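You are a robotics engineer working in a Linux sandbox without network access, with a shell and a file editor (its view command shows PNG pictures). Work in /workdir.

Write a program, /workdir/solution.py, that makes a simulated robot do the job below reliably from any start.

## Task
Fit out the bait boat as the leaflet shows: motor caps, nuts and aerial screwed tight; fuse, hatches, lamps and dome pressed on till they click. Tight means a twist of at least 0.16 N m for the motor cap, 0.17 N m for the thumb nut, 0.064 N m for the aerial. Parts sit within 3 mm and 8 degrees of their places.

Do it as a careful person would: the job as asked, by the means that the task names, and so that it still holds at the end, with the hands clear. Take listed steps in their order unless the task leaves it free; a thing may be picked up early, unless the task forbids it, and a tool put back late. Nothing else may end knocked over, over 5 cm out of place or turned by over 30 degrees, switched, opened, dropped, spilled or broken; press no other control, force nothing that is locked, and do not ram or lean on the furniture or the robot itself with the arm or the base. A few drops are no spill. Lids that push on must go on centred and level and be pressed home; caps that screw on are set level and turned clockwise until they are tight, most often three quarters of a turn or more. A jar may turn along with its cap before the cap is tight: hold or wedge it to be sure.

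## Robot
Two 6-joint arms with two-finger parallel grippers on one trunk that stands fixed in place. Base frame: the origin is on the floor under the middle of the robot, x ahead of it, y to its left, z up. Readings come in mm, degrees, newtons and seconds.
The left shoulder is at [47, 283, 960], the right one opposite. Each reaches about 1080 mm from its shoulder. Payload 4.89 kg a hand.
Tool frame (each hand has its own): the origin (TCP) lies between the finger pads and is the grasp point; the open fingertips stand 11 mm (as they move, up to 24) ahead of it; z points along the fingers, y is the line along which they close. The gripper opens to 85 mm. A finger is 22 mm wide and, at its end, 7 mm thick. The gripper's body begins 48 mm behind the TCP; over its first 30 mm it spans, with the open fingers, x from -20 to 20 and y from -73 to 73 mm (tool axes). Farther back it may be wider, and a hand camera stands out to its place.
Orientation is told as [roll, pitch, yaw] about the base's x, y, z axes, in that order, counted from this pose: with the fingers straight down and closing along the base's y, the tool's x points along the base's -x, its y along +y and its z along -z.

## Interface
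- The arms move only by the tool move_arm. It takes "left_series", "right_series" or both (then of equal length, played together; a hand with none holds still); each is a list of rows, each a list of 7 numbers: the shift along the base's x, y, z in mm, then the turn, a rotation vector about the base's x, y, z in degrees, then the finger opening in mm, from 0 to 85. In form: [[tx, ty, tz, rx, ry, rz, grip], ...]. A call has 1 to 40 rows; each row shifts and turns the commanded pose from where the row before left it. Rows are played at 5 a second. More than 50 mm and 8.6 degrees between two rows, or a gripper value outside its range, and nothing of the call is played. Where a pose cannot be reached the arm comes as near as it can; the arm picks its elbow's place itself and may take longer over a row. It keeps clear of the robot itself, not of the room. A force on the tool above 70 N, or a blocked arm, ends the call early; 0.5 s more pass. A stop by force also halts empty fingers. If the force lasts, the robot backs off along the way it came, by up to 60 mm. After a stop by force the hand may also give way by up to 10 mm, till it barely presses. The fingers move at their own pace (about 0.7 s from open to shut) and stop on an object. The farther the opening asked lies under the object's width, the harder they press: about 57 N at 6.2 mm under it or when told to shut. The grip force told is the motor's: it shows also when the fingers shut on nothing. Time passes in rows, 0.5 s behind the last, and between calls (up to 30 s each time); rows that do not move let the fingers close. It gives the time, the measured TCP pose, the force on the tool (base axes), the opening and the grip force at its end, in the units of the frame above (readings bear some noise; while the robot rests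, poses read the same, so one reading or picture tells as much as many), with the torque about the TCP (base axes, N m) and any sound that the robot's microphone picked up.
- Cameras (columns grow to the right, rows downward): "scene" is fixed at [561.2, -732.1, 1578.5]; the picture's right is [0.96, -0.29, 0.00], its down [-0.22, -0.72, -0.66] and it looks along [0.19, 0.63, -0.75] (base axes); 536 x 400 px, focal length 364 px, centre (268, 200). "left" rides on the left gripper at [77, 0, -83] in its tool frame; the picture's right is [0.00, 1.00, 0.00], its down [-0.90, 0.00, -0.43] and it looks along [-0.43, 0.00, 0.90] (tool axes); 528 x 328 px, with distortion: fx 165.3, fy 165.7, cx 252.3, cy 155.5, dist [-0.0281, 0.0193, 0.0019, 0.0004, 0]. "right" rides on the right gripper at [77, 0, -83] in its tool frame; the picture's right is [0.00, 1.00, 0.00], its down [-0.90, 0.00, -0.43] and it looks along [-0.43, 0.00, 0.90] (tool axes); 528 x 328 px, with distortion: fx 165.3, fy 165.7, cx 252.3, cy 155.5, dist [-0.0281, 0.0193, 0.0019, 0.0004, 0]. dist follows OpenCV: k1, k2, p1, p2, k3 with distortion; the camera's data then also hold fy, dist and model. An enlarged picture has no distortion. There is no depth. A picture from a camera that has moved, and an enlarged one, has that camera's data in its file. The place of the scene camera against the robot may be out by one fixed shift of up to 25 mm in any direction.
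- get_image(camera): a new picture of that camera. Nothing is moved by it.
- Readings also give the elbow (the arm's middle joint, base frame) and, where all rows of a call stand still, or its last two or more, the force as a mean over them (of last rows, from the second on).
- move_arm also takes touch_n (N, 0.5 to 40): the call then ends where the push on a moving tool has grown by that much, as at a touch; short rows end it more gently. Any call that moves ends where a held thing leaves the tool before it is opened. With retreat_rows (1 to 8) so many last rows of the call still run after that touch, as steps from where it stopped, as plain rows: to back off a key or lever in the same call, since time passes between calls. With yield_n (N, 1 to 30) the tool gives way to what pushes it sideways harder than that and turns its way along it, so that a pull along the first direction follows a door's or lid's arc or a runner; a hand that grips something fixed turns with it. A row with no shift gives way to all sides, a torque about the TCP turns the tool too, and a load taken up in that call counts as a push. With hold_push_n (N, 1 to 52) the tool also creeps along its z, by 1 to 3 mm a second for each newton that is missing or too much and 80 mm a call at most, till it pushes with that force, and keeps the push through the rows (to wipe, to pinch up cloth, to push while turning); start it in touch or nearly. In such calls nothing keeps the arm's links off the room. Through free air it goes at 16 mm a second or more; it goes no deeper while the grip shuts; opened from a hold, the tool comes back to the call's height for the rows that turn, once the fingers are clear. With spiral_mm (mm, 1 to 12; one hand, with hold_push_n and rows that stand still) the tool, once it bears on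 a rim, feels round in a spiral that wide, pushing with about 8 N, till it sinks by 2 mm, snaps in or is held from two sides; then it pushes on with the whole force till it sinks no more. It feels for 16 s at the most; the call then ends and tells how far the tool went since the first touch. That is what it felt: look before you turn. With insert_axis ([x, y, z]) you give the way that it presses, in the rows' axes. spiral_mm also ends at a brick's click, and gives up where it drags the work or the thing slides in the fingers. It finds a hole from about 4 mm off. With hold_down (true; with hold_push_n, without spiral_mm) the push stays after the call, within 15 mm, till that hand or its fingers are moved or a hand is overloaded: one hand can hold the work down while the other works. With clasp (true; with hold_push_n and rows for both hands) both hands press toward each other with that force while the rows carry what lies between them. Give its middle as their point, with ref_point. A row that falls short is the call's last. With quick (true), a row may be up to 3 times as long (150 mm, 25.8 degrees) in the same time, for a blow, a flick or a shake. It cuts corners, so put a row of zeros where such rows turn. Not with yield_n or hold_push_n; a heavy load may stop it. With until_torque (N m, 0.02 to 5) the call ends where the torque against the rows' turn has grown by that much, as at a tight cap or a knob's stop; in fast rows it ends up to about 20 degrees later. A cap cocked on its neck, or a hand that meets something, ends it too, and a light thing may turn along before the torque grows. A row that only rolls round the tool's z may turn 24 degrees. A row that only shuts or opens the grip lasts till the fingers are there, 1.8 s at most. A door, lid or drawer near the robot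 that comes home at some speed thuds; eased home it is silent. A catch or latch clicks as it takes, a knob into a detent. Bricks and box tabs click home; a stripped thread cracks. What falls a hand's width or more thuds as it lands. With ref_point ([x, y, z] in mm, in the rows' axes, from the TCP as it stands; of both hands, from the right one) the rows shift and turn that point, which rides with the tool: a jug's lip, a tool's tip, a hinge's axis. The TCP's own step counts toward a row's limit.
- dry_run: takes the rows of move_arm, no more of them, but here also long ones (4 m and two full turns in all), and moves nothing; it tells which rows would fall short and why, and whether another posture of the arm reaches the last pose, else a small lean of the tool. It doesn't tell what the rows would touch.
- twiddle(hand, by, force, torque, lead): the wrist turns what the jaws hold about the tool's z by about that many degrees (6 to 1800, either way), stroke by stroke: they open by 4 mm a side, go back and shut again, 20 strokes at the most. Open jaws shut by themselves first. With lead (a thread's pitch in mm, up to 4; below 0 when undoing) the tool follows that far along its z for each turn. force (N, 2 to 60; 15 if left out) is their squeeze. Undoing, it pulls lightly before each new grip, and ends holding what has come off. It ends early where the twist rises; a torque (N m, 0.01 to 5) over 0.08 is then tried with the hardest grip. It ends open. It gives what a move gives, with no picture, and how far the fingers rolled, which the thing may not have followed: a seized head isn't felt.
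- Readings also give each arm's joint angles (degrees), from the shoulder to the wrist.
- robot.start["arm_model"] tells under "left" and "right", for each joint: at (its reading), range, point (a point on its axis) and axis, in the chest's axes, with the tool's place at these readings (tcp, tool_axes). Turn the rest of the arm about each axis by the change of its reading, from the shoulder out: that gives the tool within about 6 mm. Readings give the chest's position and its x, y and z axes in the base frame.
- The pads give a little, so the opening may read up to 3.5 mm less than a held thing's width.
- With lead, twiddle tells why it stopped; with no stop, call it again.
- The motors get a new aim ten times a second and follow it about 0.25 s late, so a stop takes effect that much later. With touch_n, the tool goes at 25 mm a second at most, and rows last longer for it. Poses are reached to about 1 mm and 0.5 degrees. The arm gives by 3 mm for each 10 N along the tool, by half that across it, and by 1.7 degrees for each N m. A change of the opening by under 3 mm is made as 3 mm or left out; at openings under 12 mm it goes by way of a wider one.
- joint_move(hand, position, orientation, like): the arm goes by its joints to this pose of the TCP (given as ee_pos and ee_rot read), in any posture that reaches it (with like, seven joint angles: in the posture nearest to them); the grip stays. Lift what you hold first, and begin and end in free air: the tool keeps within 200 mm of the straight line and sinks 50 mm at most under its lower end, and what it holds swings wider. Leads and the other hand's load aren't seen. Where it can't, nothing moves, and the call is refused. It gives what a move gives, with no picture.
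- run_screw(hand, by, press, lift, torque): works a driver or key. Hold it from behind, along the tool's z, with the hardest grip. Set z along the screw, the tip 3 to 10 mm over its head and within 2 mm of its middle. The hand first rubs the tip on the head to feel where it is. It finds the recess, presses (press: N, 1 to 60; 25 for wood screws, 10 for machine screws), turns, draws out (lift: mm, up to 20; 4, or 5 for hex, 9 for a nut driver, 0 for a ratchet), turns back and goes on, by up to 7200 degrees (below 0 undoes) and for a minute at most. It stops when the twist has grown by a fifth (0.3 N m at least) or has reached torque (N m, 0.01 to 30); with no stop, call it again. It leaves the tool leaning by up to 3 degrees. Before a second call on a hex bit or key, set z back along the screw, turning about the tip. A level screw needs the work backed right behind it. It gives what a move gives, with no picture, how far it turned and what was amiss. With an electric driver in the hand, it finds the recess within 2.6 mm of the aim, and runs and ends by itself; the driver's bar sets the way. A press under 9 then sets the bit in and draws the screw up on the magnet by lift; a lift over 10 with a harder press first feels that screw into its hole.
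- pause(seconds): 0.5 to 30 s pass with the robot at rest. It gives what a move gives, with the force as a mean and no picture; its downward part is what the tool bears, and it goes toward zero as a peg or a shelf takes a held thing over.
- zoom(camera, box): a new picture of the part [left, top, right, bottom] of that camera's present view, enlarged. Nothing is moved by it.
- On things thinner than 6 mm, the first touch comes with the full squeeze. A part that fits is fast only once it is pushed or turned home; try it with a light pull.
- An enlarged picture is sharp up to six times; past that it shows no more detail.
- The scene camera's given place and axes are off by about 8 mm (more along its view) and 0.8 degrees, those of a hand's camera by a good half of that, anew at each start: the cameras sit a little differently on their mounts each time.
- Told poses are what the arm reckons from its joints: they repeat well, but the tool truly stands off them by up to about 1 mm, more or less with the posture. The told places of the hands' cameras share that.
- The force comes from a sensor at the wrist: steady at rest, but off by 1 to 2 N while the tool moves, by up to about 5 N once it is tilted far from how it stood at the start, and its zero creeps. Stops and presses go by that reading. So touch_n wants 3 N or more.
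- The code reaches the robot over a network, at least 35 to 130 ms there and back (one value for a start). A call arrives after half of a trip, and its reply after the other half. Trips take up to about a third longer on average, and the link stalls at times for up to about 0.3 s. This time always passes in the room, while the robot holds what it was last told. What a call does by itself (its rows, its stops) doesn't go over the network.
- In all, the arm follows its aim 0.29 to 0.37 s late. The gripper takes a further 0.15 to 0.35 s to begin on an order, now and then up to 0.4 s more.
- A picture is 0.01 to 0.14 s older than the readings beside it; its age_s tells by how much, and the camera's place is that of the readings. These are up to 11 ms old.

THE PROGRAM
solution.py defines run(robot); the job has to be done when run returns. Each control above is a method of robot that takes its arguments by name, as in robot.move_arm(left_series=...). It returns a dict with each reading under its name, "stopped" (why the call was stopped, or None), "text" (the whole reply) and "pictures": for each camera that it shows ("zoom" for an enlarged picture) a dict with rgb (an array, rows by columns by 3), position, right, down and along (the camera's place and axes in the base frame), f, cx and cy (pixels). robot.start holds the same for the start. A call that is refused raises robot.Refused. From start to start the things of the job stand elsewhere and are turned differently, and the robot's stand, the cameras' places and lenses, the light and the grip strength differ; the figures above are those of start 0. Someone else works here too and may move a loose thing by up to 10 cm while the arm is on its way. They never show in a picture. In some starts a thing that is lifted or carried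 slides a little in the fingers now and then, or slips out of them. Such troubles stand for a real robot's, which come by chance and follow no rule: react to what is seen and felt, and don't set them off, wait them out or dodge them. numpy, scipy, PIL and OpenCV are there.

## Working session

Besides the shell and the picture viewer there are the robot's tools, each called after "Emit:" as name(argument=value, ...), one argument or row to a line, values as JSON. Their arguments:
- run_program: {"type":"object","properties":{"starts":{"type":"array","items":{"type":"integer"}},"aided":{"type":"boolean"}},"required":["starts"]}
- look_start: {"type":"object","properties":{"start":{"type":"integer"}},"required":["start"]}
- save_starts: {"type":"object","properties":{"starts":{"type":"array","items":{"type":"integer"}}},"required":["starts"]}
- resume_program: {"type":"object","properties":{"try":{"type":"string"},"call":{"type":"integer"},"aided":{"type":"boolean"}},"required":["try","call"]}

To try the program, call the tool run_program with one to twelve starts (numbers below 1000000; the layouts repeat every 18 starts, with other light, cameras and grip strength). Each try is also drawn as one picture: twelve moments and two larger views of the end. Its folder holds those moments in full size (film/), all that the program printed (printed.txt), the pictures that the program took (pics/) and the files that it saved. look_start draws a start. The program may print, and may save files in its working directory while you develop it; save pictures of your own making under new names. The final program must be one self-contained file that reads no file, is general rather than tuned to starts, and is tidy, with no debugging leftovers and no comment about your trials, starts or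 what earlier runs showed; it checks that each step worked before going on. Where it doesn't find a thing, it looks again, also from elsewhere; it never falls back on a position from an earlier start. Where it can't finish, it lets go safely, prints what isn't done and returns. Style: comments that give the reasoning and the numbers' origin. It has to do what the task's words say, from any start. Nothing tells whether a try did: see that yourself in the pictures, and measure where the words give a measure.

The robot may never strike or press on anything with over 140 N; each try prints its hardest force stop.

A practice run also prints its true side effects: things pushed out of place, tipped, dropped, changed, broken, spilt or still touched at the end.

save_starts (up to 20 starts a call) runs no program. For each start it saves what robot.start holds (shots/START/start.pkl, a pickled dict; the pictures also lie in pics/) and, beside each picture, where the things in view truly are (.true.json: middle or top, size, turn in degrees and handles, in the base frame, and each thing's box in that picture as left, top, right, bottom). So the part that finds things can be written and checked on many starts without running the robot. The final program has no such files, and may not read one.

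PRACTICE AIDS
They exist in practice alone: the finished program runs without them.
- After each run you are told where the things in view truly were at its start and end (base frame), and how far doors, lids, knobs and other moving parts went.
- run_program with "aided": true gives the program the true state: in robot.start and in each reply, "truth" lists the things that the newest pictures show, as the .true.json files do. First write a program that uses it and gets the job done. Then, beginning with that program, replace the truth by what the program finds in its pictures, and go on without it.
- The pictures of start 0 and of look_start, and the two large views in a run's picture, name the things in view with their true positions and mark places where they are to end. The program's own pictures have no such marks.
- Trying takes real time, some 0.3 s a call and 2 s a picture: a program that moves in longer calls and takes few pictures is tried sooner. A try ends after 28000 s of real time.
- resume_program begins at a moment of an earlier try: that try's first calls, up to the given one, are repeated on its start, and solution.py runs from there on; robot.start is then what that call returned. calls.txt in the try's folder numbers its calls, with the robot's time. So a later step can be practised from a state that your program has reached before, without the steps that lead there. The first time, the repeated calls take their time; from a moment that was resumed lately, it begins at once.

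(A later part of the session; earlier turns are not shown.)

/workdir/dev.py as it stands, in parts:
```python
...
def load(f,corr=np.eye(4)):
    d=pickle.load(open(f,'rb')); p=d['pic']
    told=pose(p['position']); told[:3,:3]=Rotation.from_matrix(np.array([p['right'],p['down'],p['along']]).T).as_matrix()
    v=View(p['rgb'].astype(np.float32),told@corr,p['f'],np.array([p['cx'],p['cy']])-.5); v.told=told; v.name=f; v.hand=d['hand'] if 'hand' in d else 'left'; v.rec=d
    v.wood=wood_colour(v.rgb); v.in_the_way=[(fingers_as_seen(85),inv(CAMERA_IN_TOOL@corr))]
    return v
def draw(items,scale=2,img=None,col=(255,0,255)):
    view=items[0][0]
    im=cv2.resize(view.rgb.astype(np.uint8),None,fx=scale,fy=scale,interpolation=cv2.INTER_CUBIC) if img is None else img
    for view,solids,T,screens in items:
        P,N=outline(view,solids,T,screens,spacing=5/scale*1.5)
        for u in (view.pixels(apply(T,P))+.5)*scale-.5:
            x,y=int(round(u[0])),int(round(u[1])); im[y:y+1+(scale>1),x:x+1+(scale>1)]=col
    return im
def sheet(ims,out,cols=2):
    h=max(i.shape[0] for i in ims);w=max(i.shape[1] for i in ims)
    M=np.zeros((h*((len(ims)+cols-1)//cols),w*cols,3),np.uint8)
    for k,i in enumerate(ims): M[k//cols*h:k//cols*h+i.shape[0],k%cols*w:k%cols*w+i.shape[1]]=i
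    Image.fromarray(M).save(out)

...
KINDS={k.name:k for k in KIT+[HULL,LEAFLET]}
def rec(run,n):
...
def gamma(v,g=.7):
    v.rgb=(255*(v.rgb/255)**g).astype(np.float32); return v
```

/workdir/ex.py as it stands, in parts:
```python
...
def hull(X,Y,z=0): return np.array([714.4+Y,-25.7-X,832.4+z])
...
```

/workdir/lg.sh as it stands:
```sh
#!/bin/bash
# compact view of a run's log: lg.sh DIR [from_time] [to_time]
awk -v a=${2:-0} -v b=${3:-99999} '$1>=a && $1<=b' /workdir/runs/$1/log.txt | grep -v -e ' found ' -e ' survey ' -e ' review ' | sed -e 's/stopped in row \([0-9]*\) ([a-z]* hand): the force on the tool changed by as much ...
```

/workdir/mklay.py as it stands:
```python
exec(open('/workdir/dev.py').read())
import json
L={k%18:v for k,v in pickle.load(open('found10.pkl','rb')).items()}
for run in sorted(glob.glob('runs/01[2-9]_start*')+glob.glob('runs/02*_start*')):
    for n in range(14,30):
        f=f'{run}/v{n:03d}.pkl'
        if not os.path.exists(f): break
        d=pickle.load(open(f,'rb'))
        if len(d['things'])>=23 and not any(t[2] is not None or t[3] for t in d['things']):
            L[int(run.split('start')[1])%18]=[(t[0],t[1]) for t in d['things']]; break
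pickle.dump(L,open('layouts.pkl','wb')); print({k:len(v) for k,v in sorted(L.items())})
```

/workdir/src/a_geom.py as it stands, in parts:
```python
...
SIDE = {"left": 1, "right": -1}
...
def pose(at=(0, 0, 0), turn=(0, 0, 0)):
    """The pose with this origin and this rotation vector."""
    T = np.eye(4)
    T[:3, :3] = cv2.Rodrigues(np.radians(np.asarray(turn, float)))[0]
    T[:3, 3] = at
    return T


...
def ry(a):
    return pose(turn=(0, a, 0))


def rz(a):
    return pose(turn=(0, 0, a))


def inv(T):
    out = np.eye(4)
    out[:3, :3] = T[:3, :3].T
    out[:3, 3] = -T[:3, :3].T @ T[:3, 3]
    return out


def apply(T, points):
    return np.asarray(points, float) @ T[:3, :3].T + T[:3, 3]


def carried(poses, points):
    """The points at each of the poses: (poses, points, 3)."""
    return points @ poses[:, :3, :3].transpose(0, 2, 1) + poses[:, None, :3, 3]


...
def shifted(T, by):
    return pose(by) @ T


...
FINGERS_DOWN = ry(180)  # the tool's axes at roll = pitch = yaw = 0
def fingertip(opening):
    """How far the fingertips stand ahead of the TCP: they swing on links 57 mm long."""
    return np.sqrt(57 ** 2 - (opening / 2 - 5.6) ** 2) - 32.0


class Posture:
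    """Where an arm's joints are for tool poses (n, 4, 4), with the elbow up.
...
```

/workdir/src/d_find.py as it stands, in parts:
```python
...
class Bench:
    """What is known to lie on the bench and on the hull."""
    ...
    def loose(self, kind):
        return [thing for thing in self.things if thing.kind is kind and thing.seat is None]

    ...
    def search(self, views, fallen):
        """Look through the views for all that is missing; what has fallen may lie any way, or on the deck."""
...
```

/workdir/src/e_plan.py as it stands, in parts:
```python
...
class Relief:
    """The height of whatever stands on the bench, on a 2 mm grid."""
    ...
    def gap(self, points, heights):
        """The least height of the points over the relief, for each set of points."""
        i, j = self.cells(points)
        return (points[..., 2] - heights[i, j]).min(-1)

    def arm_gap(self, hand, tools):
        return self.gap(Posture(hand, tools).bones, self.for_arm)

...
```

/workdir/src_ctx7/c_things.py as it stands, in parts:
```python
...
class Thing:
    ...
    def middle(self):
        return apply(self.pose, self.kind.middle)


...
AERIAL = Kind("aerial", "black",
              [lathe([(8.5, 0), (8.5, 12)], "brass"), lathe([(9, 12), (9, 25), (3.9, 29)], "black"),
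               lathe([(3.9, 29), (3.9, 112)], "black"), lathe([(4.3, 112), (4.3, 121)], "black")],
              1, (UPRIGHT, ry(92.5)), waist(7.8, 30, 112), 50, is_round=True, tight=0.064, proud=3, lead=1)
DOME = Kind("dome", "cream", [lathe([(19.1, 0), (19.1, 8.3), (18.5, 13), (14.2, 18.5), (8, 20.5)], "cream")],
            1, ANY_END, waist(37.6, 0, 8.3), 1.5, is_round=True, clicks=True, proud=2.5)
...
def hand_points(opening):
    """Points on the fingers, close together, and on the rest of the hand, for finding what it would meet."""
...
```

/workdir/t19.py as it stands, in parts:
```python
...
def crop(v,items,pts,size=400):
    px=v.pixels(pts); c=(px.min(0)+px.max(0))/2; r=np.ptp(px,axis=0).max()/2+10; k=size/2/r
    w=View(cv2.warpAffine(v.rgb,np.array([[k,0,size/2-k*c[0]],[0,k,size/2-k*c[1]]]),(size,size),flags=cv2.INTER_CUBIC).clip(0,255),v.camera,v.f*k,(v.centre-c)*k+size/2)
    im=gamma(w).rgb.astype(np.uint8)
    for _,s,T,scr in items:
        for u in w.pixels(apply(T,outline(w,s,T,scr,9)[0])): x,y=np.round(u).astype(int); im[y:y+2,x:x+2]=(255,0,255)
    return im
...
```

```bash
cd /workdir; grep -a "survey" runs/017_start54/log.txt | cut -c1-900; grep -a -n "dome" runs/017_start54/log.txt | grep -v survey | cut -c1-160 | head -20; W=200 ./lg.sh 017_start33 1380 1700 | cut -c1-200
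```

```text
  65.4 survey [('hull', [815.0, 6.0, 807.0]), ('leaflet', [1177.0, -78.0, 872.0]), ('handle', [643.0, 102.0, 779.0]), ('battery hatch', [976.0, 375.0, 754.0]), ('battery hatch', [872.0, -345.0, 754.0]), ('hopper', [638.0, -118.0, 769.0]), ('battery', [797.0, 479.0, 767.0]), ('battery', [773.0, 342.0, 767.0]), ('block', [678.0, -362.0, 749.0]), ('aerial', [676.0, -386.0, 818.0]), ('bow hatch', [896.0, -486.0, 754.0]), ('motor cap', [697.0, 461.0, 756.0]), ('motor cap', [625.0, 376.0, 756.0]), ('dome', [983.0, 0.0, 752.0]), ('motor', [647.0, 286.0, 769.0]), ('motor', [873.0, 338.0, 769.0]), ('receiver', [795.0, -441.0, 757.0]), ('fuse', [596.0, -241.0, 746.0]), ('white lamp', [622.0, -315.0, 752.0]), ('green lamp', [610.0, -469.0, 752.0]), ('red lamp', [984.0, -189.0, 752.0]), ('thumb nut', [695.0, -17.0, 747.0]), ('thumb nut', [667.0, -208.0, 747.0])]
29:  65.4 found dome [(np.float64(0.54), 0.97)]
478:1426.2 review dome [-0.21  0.66] 1.0 0.76 True
479:1426.2 TROUBLE dome no grip reaches it
481:1430.7 review dome [-0.19  0.05] 1.0 0.74 True
482:1430.7 TROUBLE dome no grip reaches it
484:1435.5 review dome [0.15 0.11] 1.0 0.76 True
485:1435.5 TROUBLE dome no grip reaches it
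487:1448.9 review dome [-0.36 -0.  ] 1.0 0.77 True
488:1448.9 TROUBLE dome no grip reaches it
490:1453.5 review dome [-0.16  0.  ] 1.0 0.78 True
491:1453.5 TROUBLE dome no grip reaches it
493:1467.3 review dome [ 0.26 -0.06] 1.0 0.73 True
494:1467.3 TROUBLE dome no grip reaches it
496:1471.6 review dome [ 0.06 -0.1 ] 1.0 0.75 True
497:1471.6 TROUBLE dome no grip reaches it
499:1476.5 review dome [-0.06  0.09] 1.0 0.75 True
500:1476.5 TROUBLE dome no grip reaches it
502:1490.0 review dome [-0.03 -0.09] 1.0 0.76 True
503:1490.0 TROUBLE dome no grip reaches it
505:1494.8 review dome [0.02 0.2 ] 1.0 0.76 True
1380.2 gripped 8.4 for 7.8 [1.3 0.9 0.9] 
1385.9 load [-0.54 -0.09 -0.02 0.14 -0.31 -0.04] 0.76 [v097][v098]
1385.9 load [2.54 0.32 0.74 0.78 -4.41 -0.18] 0.86 
1385.9 hull [715.17 25.57 832.87] [-0.19 1.81 0.34 -0.25 -0.08 0.16] 0.91 
1391.4 touched [-7.03 -4.16 -2.82] [0.15 0.36 0.11] entry 9.6 [0.6 -0.4 2.2] True 
1395.8 hull [714.74 25.67 832.66] [-0.1 -0.42 0.13 -0. -0.05 -0.15] 0.94 [v099]
1395.8 on seat aerial [-2.68 1.02 -1.8 ] [1.84 -2.64 0. ] 0.41 
1402.3 hull [714.03 25.54 833.73] [0.13 -0.72 1.2 0.11 -0.05 0.02] 0.87 [v100]
1402.3 on seat aerial [-2.78 0.73 -0.16] [1.77 -1.11 -0. ] 0.34 
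1417.6 touch down left [0.2 0.14 -6.86] 0 [0.8 -0.6 4.6] 
1418.7 TROUBLE aerial it doesn't sit on its seat as it should 
1420.0 looking for ['aerial'] at [788.1 193.5 740.53] 
1425.7 aerial on block 0.0 [v101]
1425.7 looking for ['aerial'] at [884.03 185.54 740.53] 
1428.2 aerial on block 0.0 [v102]
1428.2 looking for ['aerial'] at [544.03 185.54 740.53] 
1434.1 aerial on block 0.0 [v103]
1434.1 looking for ['aerial'] at [884.03 495.54 740.53] 
1440.9 aerial on block 0.0 [v104]
1440.9 looking for ['aerial'] at [544.03 495.54 740.53] 
1447.2 aerial on block 0.0 [v105]
1447.2 looking for ['aerial'] at [884.03 -134.46 740.53] 
1454.6 aerial on block 0.0 [v106]
1454.6 looking for ['aerial'] at [544.03 -134.46 740.53] 
1462.0 aerial on block 0.09 [v107]
1462.0 looking for ['aerial'] at [884.03 -444.46 740.53] 
1475.8 aerial on block 0.0 [v108]
1475.8 looking for ['aerial'] at [544.03 -444.46 740.53] 
1483.0 aerial on block 0.17 [v109]
1483.0 looking for ['aerial'] at [714.03 25.54 740.53] 
1490.6 aerial on block 0.29 [v110]
1490.6 looking for ['aerial'] at [544.03 -134.46 740.53] 
1497.3 aerial on block 0.12 [v111]
1497.3 looking for ['aerial'] at [884.03 -134.46 740.53] 
1504.6 aerial on block 0.0 [v112]
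1504.6 looking for ['aerial'] at [544.03 -444.46 740.53] 
1511.2 aerial on block 0.17 [v113]
1511.2 looking for ['aerial'] at [884.03 -444.46 740.53] 
1518.5 aerial on block 0.0 [v114]
1518.5 looking for ['aerial'] at [544.03 185.54 740.53] 
1524.8 aerial on block 0.0 [v115]
1524.8 looking for ['aerial'] at [884.03 185.54 740.53] 
1532.7 aerial on block 0.0 [v116]
1532.7 MOVE aerial left cost 0.4 to seat lean 0 0 [777.91 187.73 894.23] 
1546.0 seen [778.36 186.41 894.23] [0.44 -1.31 0. ] 0.0 [v117]
1553.0 came down [-0.16 0.49 -0.5 ] 31.8 [0.7 -0.2 0.8] None 
1554.7 gripped 8.4 for 7.8 [1. -0.4 0.7] 
1556.9 load [-0.21 -0.23 -0.04 0.07 0.27 -0. ] 0.73 [v118][v119]
1556.9 load [-3.5 -0.24 3.31 0.23 2.5 0. ] 0.84 
1556.9 hull [714.62 25.14 832.69] [0.39 0.59 0.16 -0.09 0.01 -0.04] 0.92 
1561.6 touched [1.1 1.51 1.08] [0.25 -0.04 -0.14] entry 9.6 [1.9 1. 2. ] True 
1566.4 hull [714.22 24.16 832.67] [0.99 -0.4 0.14 -0.07 -0.04 0.03] 0.9 [v120]
1566.4 on seat aerial [0.1 -0.16 -0.46] [0.46 -0.27 -0. ] 0.87 
1566.4 screw grip left 165 3.6 150.0 
1573.8 came down [-0.25 -0.52 0.25] 31.8 [1. -0.4 1.2] None 
1579.2 stroke 165 8.4 [-0.35 -0.42 -0.15] [-0.3 0.2 2.4] [0.8 0.3 2.8] -0.03 [0.06 0.25 -0.03] [] 
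1586.8 stroke 330 8.4 [-0.43 -0.25 -0.25] [-0.5 0.6 1.7] [0.8 0.5 -0.8] -0.05 [0.06 0.23 -0.03] [] 
1594.2 stroke 495 8.4 [-0.41 -0.4 -0.75] [-0.2 -0.3 -0.7] [-0.4 -0.2 -0.6] -0.05 [0.11 0.16 -0.01] [] 
1601.0 stroke 660 8.4 [-0.27 -0.28 -0.75] [0.1 0.7 -0.7] [0. 0.2 -1.1] -0.02 [0.07 0.17 -0.03] [] 
1608.8 stroke 825 8.4 [-0.57 -0.4 -0.45] [-0.2 0.4 1.6] [0.7 0.5 -0.4] -0.05 [0.01 0.24 -0.03] [] 
1616.4 stroke 990 8.4 [-0.54 -0.35 -0.55] [0. 0.3 -0.3] [0.3 -0.1 -0.7] -0.03 [0.09 0.17 -0.02] [] 
1623.3 stroke 1065 8.4 [-0.37 -0.44 -0.15] [-0.7 -0.4 1.5] [0. 0.1 -0.5] -0.04 [0.09 0.16 -0.1 ] ['stopped in row 5 (left hand): the torque grew by the amount asked; the commanded pose is now the meas
1640.1 twiddle [789.6 192.3 907.1] [0.6 0. 0.5] [0.03 0.14 -0.05] ['fingers rolled: 18.0', 'strokes: 2', 'stopped: the twist at the wrist rose to the torque asked for'] 
1643.0 MOVE dome left cost 2.2 to seat lean 0 0 [624.39 271.87 750.78] 
1649.7 seen [624.75 270.44 750.78] [0.36 -1.42 0. ] 0.0 [v121]
1659.0 came down [-0.35 -0.34 -0.18] 61.6 [0.8 -0.8 0.1] None 
1660.6 gripped 36.8 for 37.6 [1.3 -0.7 0.5] 
1668.1 load [-0.34 -0.47 0.02 0.01 -0.08 0.01] 0.88 [v122][v123]
1668.1 hull [714.56 23.83 832.6 ] [0.33 0.34 0.07 -0.04 0.07 -0.02] 0.86 
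1672.7 touched [0.36 0.31 1.16] [-0.11 0.04 -0.07] entry 7.8 [0.3 -0.4 1.3] True 
1674.7 pushed 18 [641.3 189.1 858.5] [-2.6 3. 18.5] None 
1676.7 heard: snap 
1676.7 pushed 34 [640.7 189.1 856.5] [-8.3 6. 32.4] None 
1678.7 eased [640.7 189.1 856.6] [-2.4 1.8 0.9] 
```

View /workdir/runs/017_start54/film.png

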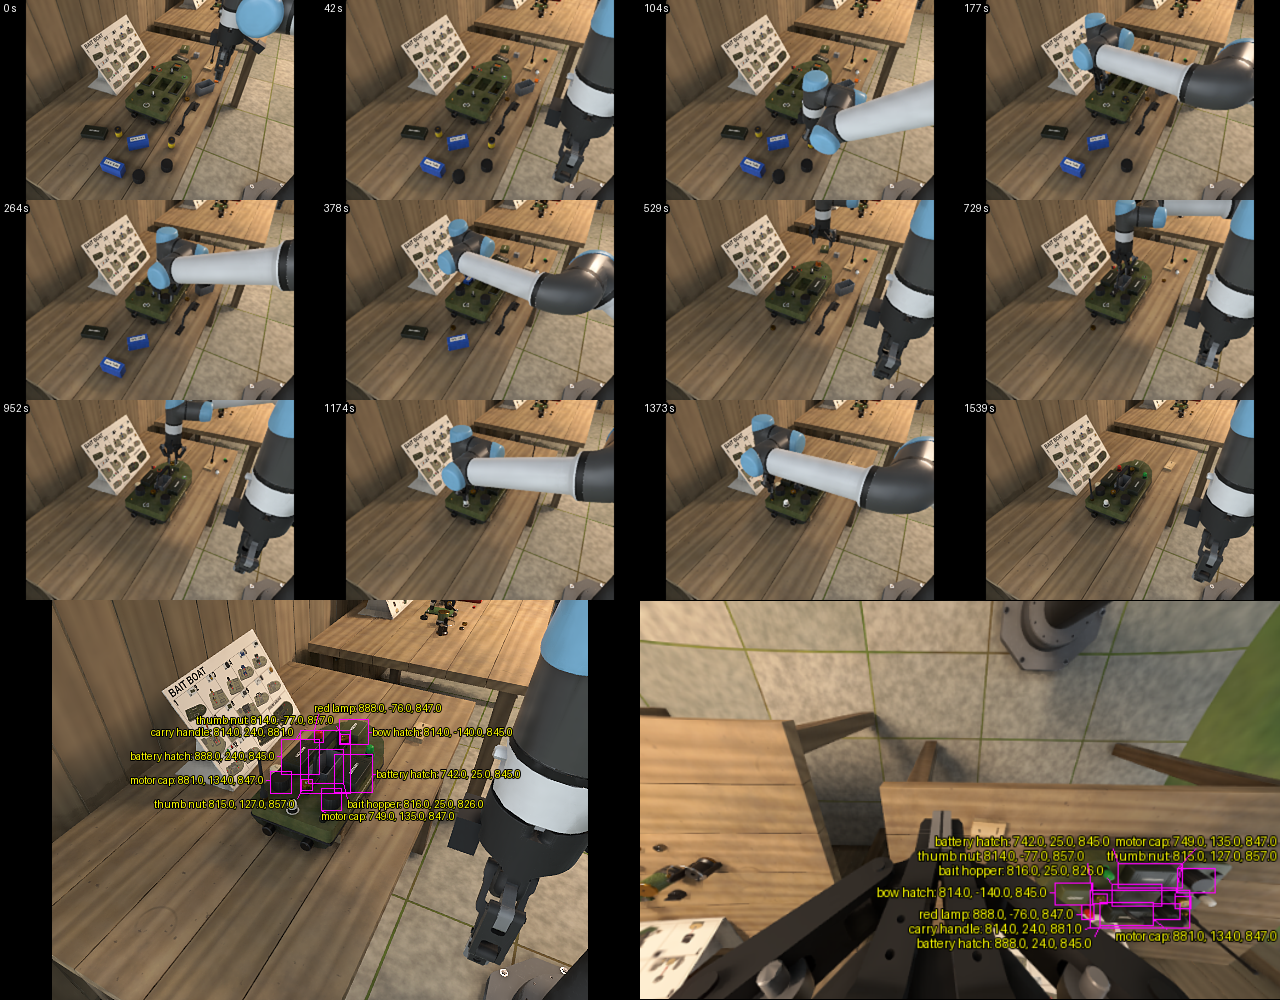

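```bash
cd /workdir; python3 mklay.py; cat > t41.py <<'E'
from dev import *
from scipy.optimize import differential_evolution
L=pickle.load(open('layouts.pkl','rb'))
B=Bench(L[0][0][1]); B.things+=[Thing(KINDS[n],T.copy()) for n,T in L[0][1:]]; B.search([],False)
d=B.loose(DOME)[0]; print(d.middle,B.hull.pose[:3,3],B.level)
R=Relief(B,d)
def pts(op,conn=True):
    f,r=hand_points(op)
    if not conn: r=r[~((r[:,0]<-40.5))]
    return f,r
def tools(X,w,tipz):
    out=[]
    for by,toward,turn,off in X.T:
        T=shifted(rz(toward)@ry(by)@rz(turn-toward)@FINGERS_DOWN,[*d.middle[:2],B.level+tipz])@pose((off,0,-fingertip(w)))
        c=apply(T,[(x,s*(w/2+7),fingertip(w)) for x in(-11,11) for s in(-1,1)])
        short=max(B.level+1-c[:,2].min(),0)/-T[2,2]
        out.append((T@pose((0,0,-short)),short))
    return np.array([o[0] for o in out]),np.array([o[1] for o in out])
for conn in (True,False):
 for name,w,tipz,maxshort in (('grip',39,4,5),('shallow',39,8,5),('top',0,21,30)):
  for hand in SIDE:
    f,r=pts(w+4*(w>0),conn)
    def parts(X):
        T,short=tools(X,w,tipz); P=Posture(hand,T)
        return np.array([P.spare-3, R.gap(carried(T,f),R.height)+5, R.gap(carried(T,r),R.height), R.arm_gap(hand,T), 3*(maxshort-short)+3])
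    res=differential_evolution(lambda X:-parts(X.reshape(4,-1)).min(0),[(0,65),(90,270),(0,360),(-8,8)],vectorized=True,updating='deferred',popsize=40,maxiter=40,seed=1,polish=False)
    print(conn,name,hand,res.x.round(1),parts(res.x[:,None])[:,0].round(1),flush=True)
E
python3 t41.py
```

```text
{0: 23, 1: 23, 2: 23, 3: 23, 4: 23, 5: 23, 6: 23, 7: 23, 8: 23, 9: 22, 10: 23, 11: 23, 12: 21, 13: 23, 14: 23, 15: 23, 16: 23, 17: 23}
[982.68   0.49 751.52] [814.68  24.27 833.27] 741.2658892506345
True grip left [ 21.9 148.9 205.5   7.9] [-0.9  5.9 -1.  41.4 -1.1]
True grip right [ 22.8 216.  166.7   7.8] [-0.2  5.9 -0.1 35.4 -0.2]
True shallow left [ 25.8 127.2 203.2   5. ] [ 2.2  5.6  2.  30.6  2. ]
True shallow right [ 25.6 227.4 157.4   7.7] [ 3.8  5.7  3.9 31.7  3.9]
True top left [ 31.3 120.6 206.    6.6] [ 8.6 22.2  8.4 24.  93. ]
True top right [ 31.4 237.3 155.3   6.5] [11.  22.1 10.8 50.4 93. ]
False grip left [ 23.2 148.8 165.1   1.7] [ 6.3  6.3  6.4 33.6  6.7]
False grip right [ 24.5 215.4 198.4   4.1] [ 7.   6.3  6.5 26.   8.2]
False shallow left [ 26.2 140.9 163.5   7.8] [ 7.3  7.3  7.2 28.2 18. ]
False shallow right [ 25.8 214.3 193.1   7.4] [ 7.7  7.5  7.4 23.1 18. ]
False top left [ 33.  126.7 156.4   8. ] [17.7 22.7 18.1 19.3 93. ]
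False top right [ 28.1 207.1 183.4   7.9] [17.5 23.3 17.6 33.6 93. ]
```

```bash
cd /workdir; python3 - <<'E'
from PIL import Image
import glob
fs=sorted(glob.glob('runs/017_start54/film/*.png'))
print(fs,Image.open(fs[0]).size)
ims=[Image.open(f).convert('RGB') for f in (fs[0],fs[1],fs[6],fs[11])]
M=Image.new('RGB',(1600,1200))
for k,i in enumerate(ims):
    M.paste(i.crop((340,0,640,400) if k==0 else (340,100,640,400)).resize((800,1066) if k==0 else (600,600),Image.LANCZOS).crop((0,0,800,600)),(k%2*800,k//2*600))
M.point(lambda v:255*(v/255)**.55).save('v/a.png')
E
```

```text
['runs/017_start54/film/00_0s.png', 'runs/017_start54/film/01_42s.png', 'runs/017_start54/film/02_104s.png', 'runs/017_start54/film/03_177s.png', 'runs/017_start54/film/04_264s.png', 'runs/017_start54/film/05_378s.png', 'runs/017_start54/film/06_529s.png', 'runs/017_start54/film/07_729s.png', 'runs/017_start54/film/08_952s.png', 'runs/017_start54/film/09_1174s.png', 'runs/017_start54/film/10_1373s.png', 'runs/017_start54/film/11_1539s.png'] (640, 400)
```

View /workdir/v/a.png

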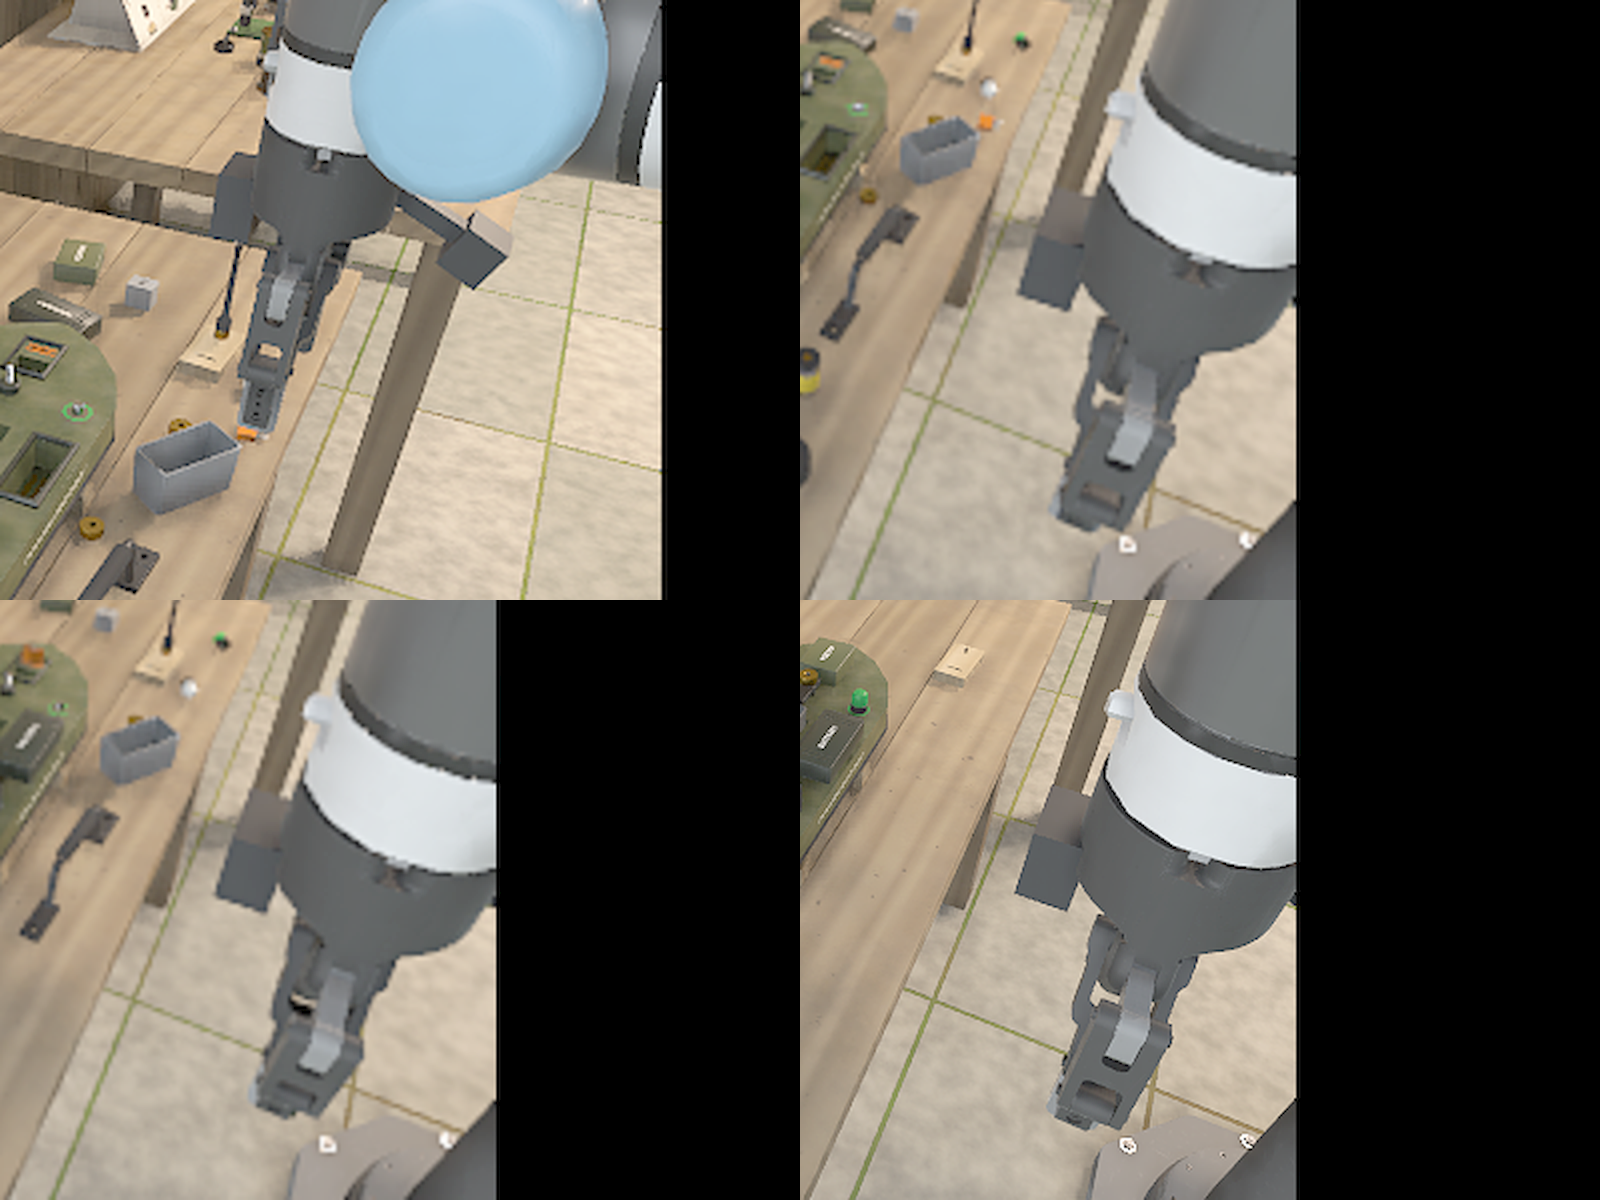

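```bash
cd /workdir; cat > t42.py <<'E'
from dev import *
ims=[]
for run,n in [('017_start33',97),('017_start33',98),('017_start33',118),('017_start33',119)]:
    v=rec(run,n); tool=inv(v.camera)@v.tool
    g=gamma(rec(run,n),.6)
    ims.append(draw([(g,AERIAL.solids,tool@v.d['held'],v.in_the_way[:1])],1.5))
    print(v.d['held'].round(2))
sheet(ims,'v/a.png')
E
python3 t42.py; grep -a -h -A8 "MOVE aerial" runs/01[4-7]_start*/log.txt | grep -a " load\|MOVE" | cut -c1-120; grep -a -h -A14 "MOVE aerial" runs/01[4-7]_start*/log.txt | grep -a "touched"| cut -c1-120
```

```text
[[-0.97  0.   -0.26 18.58]
 [ 0.    1.    0.    0.  ]
 [ 0.26  0.   -0.97 74.71]
 [ 0.    0.    0.    1.  ]]
[[-0.97  0.   -0.26 18.58]
 [ 0.    1.    0.    0.  ]
 [ 0.26  0.   -0.97 74.71]
 [ 0.    0.    0.    1.  ]]
[[-1.    0.   -0.   -0.15]
 [ 0.    1.    0.    0.  ]
 [ 0.    0.   -1.   74.57]
 [ 0.    0.    0.    1.  ]]
[[-1.    0.   -0.   -0.15]
 [ 0.    1.    0.    0.  ]
 [ 0.    0.   -1.   74.57]
 [ 0.    0.    0.    1.  ]]
1284.7 MOVE aerial right cost 1.2 to seat lean 0 0 [ 665.03 -477.89  817.61]
1234.5 MOVE aerial right cost 4.5 to seat lean 15 15 [ 610.13 -339.57  816.69]
1253.0 load [-0.37  0.46 -0.16  0.   -0.21 -0.  ] 0.67
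1299.3 MOVE aerial left cost 5.0 to seat lean 15 15 [ 655.07 -349.77  817.18]
1415.8 MOVE aerial right cost 5.1 to seat lean 15 15 [ 665.84 -520.69  816.39]
1367.2 MOVE aerial right cost 4.5 to seat lean 15 15 [ 608.27 -336.22  817.03]
1532.7 MOVE aerial left cost 0.4 to seat lean 0 0 [777.91 187.73 894.23]
1556.9 load [-0.21 -0.23 -0.04  0.07  0.27 -0.  ] 0.73
1213.1 MOVE aerial right cost 4.9 to seat lean 15 15 [ 666.98 -521.97  817.08]
1380.2 MOVE aerial right cost 5.0 to seat lean 15 15 [ 627.61 -481.56  817.45]
1300.5 MOVE aerial left cost 7.5 to seat lean 30 30 [ 677.26 -385.67  817.77]
1327.0 load [-0.64  0.62  0.14 -0.17 -0.55  0.1 ] 0.8
1309.6 touched [0.12 0.63 1.32] [-0.3  -0.11 -0.33] entry 9.6 [-0.5 -0.6  1.6] True
1257.7 touched [-0.62 -0.02  6.78] [ 0.02 -0.14 -0.2 ] entry 9.6 [ 0.2 -0.2  0.1] True
1328.0 touched [ 0.27 -0.12  2.  ] [-0.16  0.05  0.  ] entry 9.6 [ 0.5  0.1 -1.1] True
1443.4 touched [0.52 0.93 1.05] [ 0.15 -0.39 -0.2 ] entry 9.6 [2.2 1.  2.3] True
1391.4 touched [-7.03 -4.16 -2.82] [0.15 0.36 0.11] entry 9.6 [ 0.6 -0.4  2.2] True
1561.6 touched [1.1  1.51 1.08] [ 0.25 -0.04 -0.14] entry 9.6 [1.9 1.  2. ] True
1235.9 touched [0.65 0.67 1.06] [ 0.46  0.06 -0.13] entry 9.6 [-3.   2.3  1.6] True
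1403.4 touched [-0.15 -0.39  6.66] [ 0.13 -0.02  0.07] entry 9.6 [ 0.4 -0.2  1.3] True
1331.1 touched [-0.48 -1.04  8.71] [ 0.09  0.19 -0.42] entry 9.6 [-0.3  0.1  0.2] True
```

View /workdir/v/a.png

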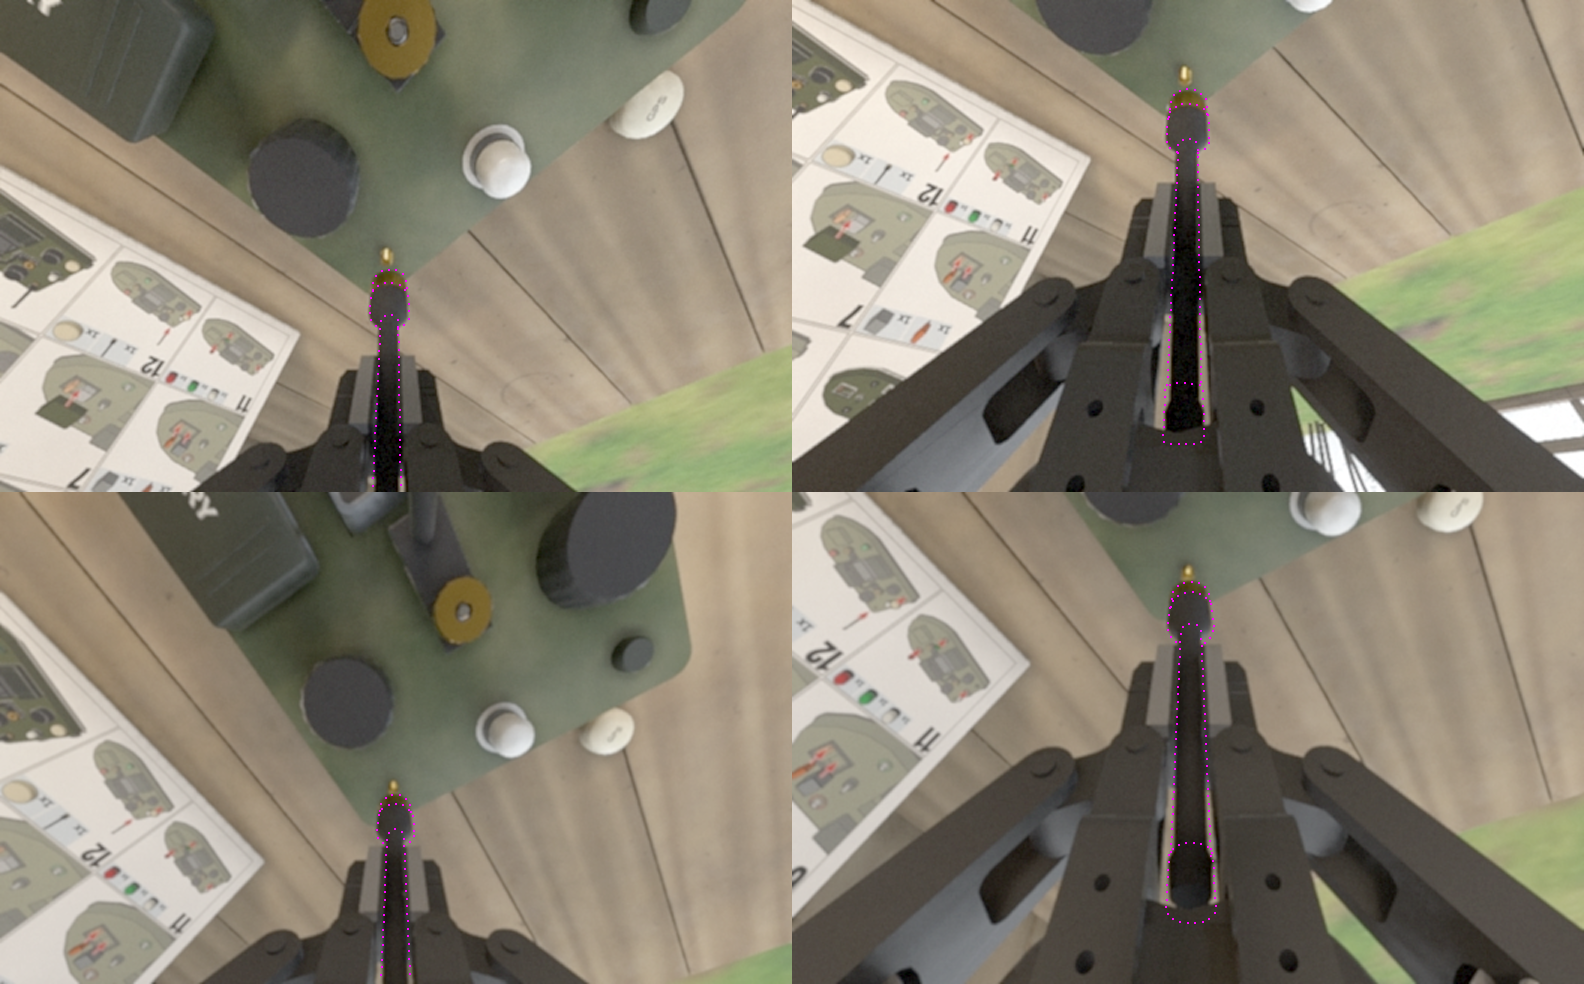

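```bash
cd /workdir; cat > t43.py <<'E'
import glob,re,collections
stat=collections.defaultdict(list)
for f in sorted(glob.glob('runs/01[4-9]_start*/log.txt')+glob.glob('runs/02*_start*/log.txt')):
    L=open(f).read().splitlines(); name=None; i=0
    while i<len(L):
        l=L[i]
        m=re.search(r'(MOVE|WAY OUT) (.*?) (left|right)',l)
        if m: name=m[2]
        if ' load [' in l:
            g=[]
            while i<len(L) and ' load [' in L[i]: g.append(L[i]); i+=1
            sh=[float(x.split()[-1]) for x in g]; stat[name].append(sh[0])
            best,s=0,max(sh[0],.5)
            for k in range(1,len(sh)):
                if sh[k]>s+.09: best,s=k,sh[k]
            if best:
                nxt=next((x for x in L[i:i+6] if 'touched' in x or 'set down' in x),'')
                print(f[5:16],name,sh,re.sub(r'\s+',' ',g[best][7:]),'|',re.sub(r'\s+',' ',nxt)[:60])
        else: i+=1
import numpy as np
for k,v in stat.items(): print(k,len(v),np.percentile(v,[0,10,50,90]).round(2))
E
python3 t43.py
```

```text
014_start5/ hopper [0.71, 0.8, 0.75] load [ 0.19 -0.63 0.43 -0.56 0.74 -0.23] 0.8 |  870.5 set down [ 0.63 -0.02 -0.02] stopped in row 10 (right
014_start7/ motor cap [0.74, 0.89] load [ 2.06 0.69 -2.63 -0.4 1.33 -0.06] 0.89 |  194.4 touched [-0.53 -0.41 5.36] [-0.01 -0.19 0.19] entry 2
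014_start8/ motor cap [0.79, 0.89] load [ 1.24 0.32 -1.59 0.2 1.4 0.04] 0.89 |  185.3 touched [-0.32 -0.16 5.74] [-0.1 -0.03 0.02] entry 24
014_start8/ battery hatch [0.65, 0.87] load [ 0.26 0.33 6.71 0.28 -1.2 -0.41] 0.87 |  454.0 touched [-0.03 0.5 1.56] [-0.08 -0.06 -0.1 ] entry 20
014_start8/ receiver [0.68, 0.84] load [-2.06 -0.39 1.14 0.31 -1.56 0.1 ] 0.84 |  607.9 touched [-0.17 -0.68 -0.96] [-0.21 0.09 -0.29] entry 
014_start8/ bow hatch [0.76, 0.86] load [-1.49 0.1 2.78 -0.51 -0.04 0. ] 0.86 |  730.1 touched [ 0.39 -0.05 19.92] [ 0.23 -0.13 0.19] entry 
014_start8/ bow hatch [0.78, 0.88] load [-2.44 -0. 2.13 -0.9 -0.57 -0.01] 0.88 |  822.0 touched [-0.58 0.17 19.45] [-0.38 -0.11 0.03] entry 2
014_start8/ bow hatch [0.64, 0.64, 0.78] load [-1.16 0.23 4.33 -0.99 -4.68 -0.23] 0.78 |  852.9 set down [ 0.18 -0.28 -1.52] stopped in row 11 (right
014_start8/ bow hatch [0.6, 0.88] load [-5.38 0. 0.23 -0.3 -0.33 0.04] 0.88 |  979.9 touched [ 0.25 0.44 19.51] [-0.39 -0.01 -0.48] entry 
014_start8/ bow hatch [0.69, 0.88] load [-5.59 -0.2 0.69 -0.39 -0.44 -0.07] 0.88 | 1005.9 touched [-0.08 0.15 19.92] [-0.17 -0.13 -0.22] entry 
014_start8/ bow hatch [0.78, 0.89] load [-4.17 0.05 4.95 -0.8 -3.79 -0.15] 0.89 | 1071.8 touched [ 0.53 -0.14 19.42] [-0.01 -0.16 -0.02] entry
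014_start8/ bow hatch [0.68, 0.87] load [-4.27 0.2 4.84 -0.82 -3.89 -0.21] 0.87 | 1097.7 touched [-0.34 0.13 19.25] [ 0.12 -0.22 -0.19] entry 
014_start8/ bow hatch [0.76, 0.89] load [-4.45 0.32 5.14 -0.63 -4.3 -0.09] 0.89 | 1163.2 touched [ 0.06 0.5 19.14] [-0. -0.01 0.29] entry 21.0
014_start8/ bow hatch [0.65, 0.9] load [-4.16 0.26 5.09 -0.45 -4.26 -0.11] 0.9 | 1189.2 touched [-0.19 -0.24 19.28] [-0.25 -0.38 0.27] entry 
014_start8/ bow hatch [0.77, 0.88] load [-2.43 -0.14 1.88 -0.29 0.04 0.1 ] 0.88 | 1280.7 touched [-0.43 0.35 19.51] [-0.42 -0.1 -0.27] entry 2
014_start8/ bow hatch [0.66, 0.91] load [-4.89 0.24 5.41 -0.96 -4.85 -0.29] 0.91 | 1337.8 touched [-0.5 -0.26 18.94] [-0.36 -0.34 -0.16] entry 
014_start8/ bow hatch [0.57, 0.88] load [-4.68 0.29 5.25 -0.91 -4.77 -0.26] 0.88 | 1346.8 touched [-0.54 0.28 19.17] [-0.24 -0.25 -0.3 ] entry 
014_start8/ bow hatch [0.59, 0.86] load [-4.55 -0.42 4.86 0.3 -4.74 0.1 ] 0.86 | 1372.8 touched [ 0.58 -0.13 19.59] [ 0.1 0.29 -0.01] entry 2
014_start8/ bow hatch [0.68, 0.65, 0.79] load [-3.43 0.04 4.99 -0.9 -5.07 -0.34] 0.79 | 1403.9 set down [ 0.17 -0.45 -1.8 ] stopped in row 11 (right
016_start14 battery hatch [0.47, 0.84] load [-0.43 0.8 6.49 0.29 0.26 -0.18] 0.84 |  434.2 touched [0.1 0.25 1.59] [ 0. 0.07 -0.11] entry 20.0 [
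016_start14 receiver [0.64, 0.82] load [-0.01 0.97 0.3 0.54 -7.75 0.39] 0.82 |  584.8 touched [ 0.51 -0.33 9.24] [ 0.05 -0.3 0.15] entry 15
016_start14 receiver [0.72, 0.8, 0.84] load [ 0.73 1.23 -0.1 0.61 -7.47 0.46] 0.84 |  594.5 touched [0.38 0.19 9.59] [-0.04 -0.14 0.09] entry 15.
016_start14 green lamp [0.77, 0.94] load [-3.47 -0.11 0.78 0.01 -3.7 -0.34] 0.94 | 1193.5 set down [ 0.13 -0.34 -0.65] stopped in row 10 (right
016_start15 receiver [0.66, 0.87] load [-2.38 0.18 2.06 0.03 -7.78 -0.04] 0.87 |  560.5 touched [0.24 0.31 9.91] [0.25 0. 0. ] entry 15.9 [-0
016_start15 receiver [0.7, 0.85] load [-1.87 0.23 1.74 -0.19 -7.7 0.01] 0.85 |  570.5 touched [ 0.35 -0.95 -0.08] [-0.31 0.35 0.13] entry 1
016_start15 white lamp [0.76, 0.94] load [-3. -0.09 1.65 -0.12 2.48 0.22] 0.94 | 1122.7 touched [ 0.65 -0.19 2.69] [-0.15 -0.36 -0.24] entry 
016_start15 aerial [0.67, 0.83] load [ 1.67 1.08 1.81 1.03 -3.75 -0.24] 0.83 | 1257.7 touched [-0.62 -0.02 6.78] [ 0.02 -0.14 -0.2 ] entry 
016_start16 receiver [0.71, 0.86] load [-2.44 0.14 2.2 0.07 -5.88 -0.11] 0.86 |  654.7 touched [ 0.37 -0.83 8.32] [ 0.08 -0.16 -0.1 ] entry 
016_start16 receiver [0.77, 0.88] load [-2.14 -0.04 1.81 -0.31 -5.06 -0.19] 0.88 |  664.4 touched [ 0.26 -0.63 9.37] [ 0.15 -0.12 0.08] entry 1
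016_start16 green lamp [0.76, 0.91] load [-2.15 -0.72 1.94 -0.21 3.26 0.14] 0.91 | 1244.8 touched [ 0.33 -0.95 -0.32] [-0.24 0.05 -0.25] entry 
016_start17 motor cap [0.79, 0.96] load [ 2.48 -0.6 -2.15 0.02 1.12 0.01] 0.96 |  193.8 touched [-0.02 -0.41 5.4 ] [ 0.21 -0.07 0.15] entry 2
016_start17 thumb nut [0.8, 0.91] load [-2.56 -1.18 0.98 -0.02 -1.71 0. ] 0.91 |  810.3 touched [-0.1 1.09 4.99] [0.1 0.02 0.09] entry 12.3 [
017_start33 green lamp [0.8, 0.93] load [-2.43 -0.27 1.1 0.05 -3.21 0.07] 0.93 | 1262.5 set down [ 0.54 -0.15 -0.86] stopped in row 10 (right
017_start33 aerial [0.76, 0.86] load [ 2.54 0.32 0.74 0.78 -4.41 -0.18] 0.86 | 1391.4 touched [-7.03 -4.16 -2.82] [0.15 0.36 0.11] entry 9.
017_start33 aerial [0.73, 0.84] load [-3.5 -0.24 3.31 0.23 2.5 0. ] 0.84 | 1561.6 touched [1.1 1.51 1.08] [ 0.25 -0.04 -0.14] entry 9.6
017_start44 white lamp [0.75, 0.9] load [-1.45 0.38 0.64 0.04 3.71 0.08] 0.9 | 1194.2 set down [-0.18 0.42 0.22] stopped in row 11 (right h
017_start44 white lamp [0.82, 0.94] load [-2.58 -0.02 3.96 -0.01 3.45 0.02] 0.94 | 1228.5 touched [ 1.59 -0.04 6.32] [ 0.23 -0.36 0.2 ] entry 9
017_start44 red lamp [0.75, 0.9] load [-2.65 -0.8 1.21 -0.01 -2.43 -0.24] 0.9 | 1327.8 set down [ 0.64 -0.48 -0.97] stopped in row 10 (right
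017_start44 aerial [0.67, 0.77, 0.82] load [-3.1 0.05 3.1 -0.4 1.38 0.11] 0.77 | 1403.4 touched [-0.15 -0.39 6.66] [ 0.13 -0.02 0.07] entry 9
017_start44 aerial [0.68, 0.79, 0.8] load [-2.87 0.15 2.89 -0.29 1.4 0.08] 0.79 | 1412.8 touched [-0.71 0.31 6.53] [ 0.03 -0.2 0.07] entry 9.6
017_start54 thumb nut [0.8, 0.99] load [-2.78 -0.53 2.76 0.09 -1.32 -0.03] 0.99 |  349.8 set down [ 0.15 -0.4 -2.02] stopped in row 10 (left h
017_start54 red lamp [0.77, 0.98] load [-1.28 1.29 2.09 -0.01 2.99 0.05] 0.98 | 1276.2 touched [0.11 0.88 1.62] [0.27 0.02 0.18] entry 9.7 [
motor 24 [0.82 0.85 0.88 0.9 ]
motor cap 25 [0.74 0.8  0.84 0.91]
battery 22 [0.98 0.99 0.99 1.  ]
battery hatch 23 [0.47 0.73 0.84 0.89]
fuse 20 [0.75 0.77 0.88 0.92]
receiver 17 [0.64 0.67 0.84 0.91]
bow hatch 43 [0.57 0.65 0.78 0.87]
hopper 33 [0.71 0.75 0.8  0.84]
handle 9 [0.82 0.83 0.86 0.91]
thumb nut 18 [0.8  0.83 0.91 0.97]
white lamp 9 [0.75 0.76 0.84 0.94]
green lamp 12 [0.76 0.77 0.88 0.94]
red lamp 11 [0.75 0.77 0.86 0.89]
aerial 12 [0.64 0.67 0.78 0.83]
dome 7 [0.84 0.85 0.89 0.93]
```

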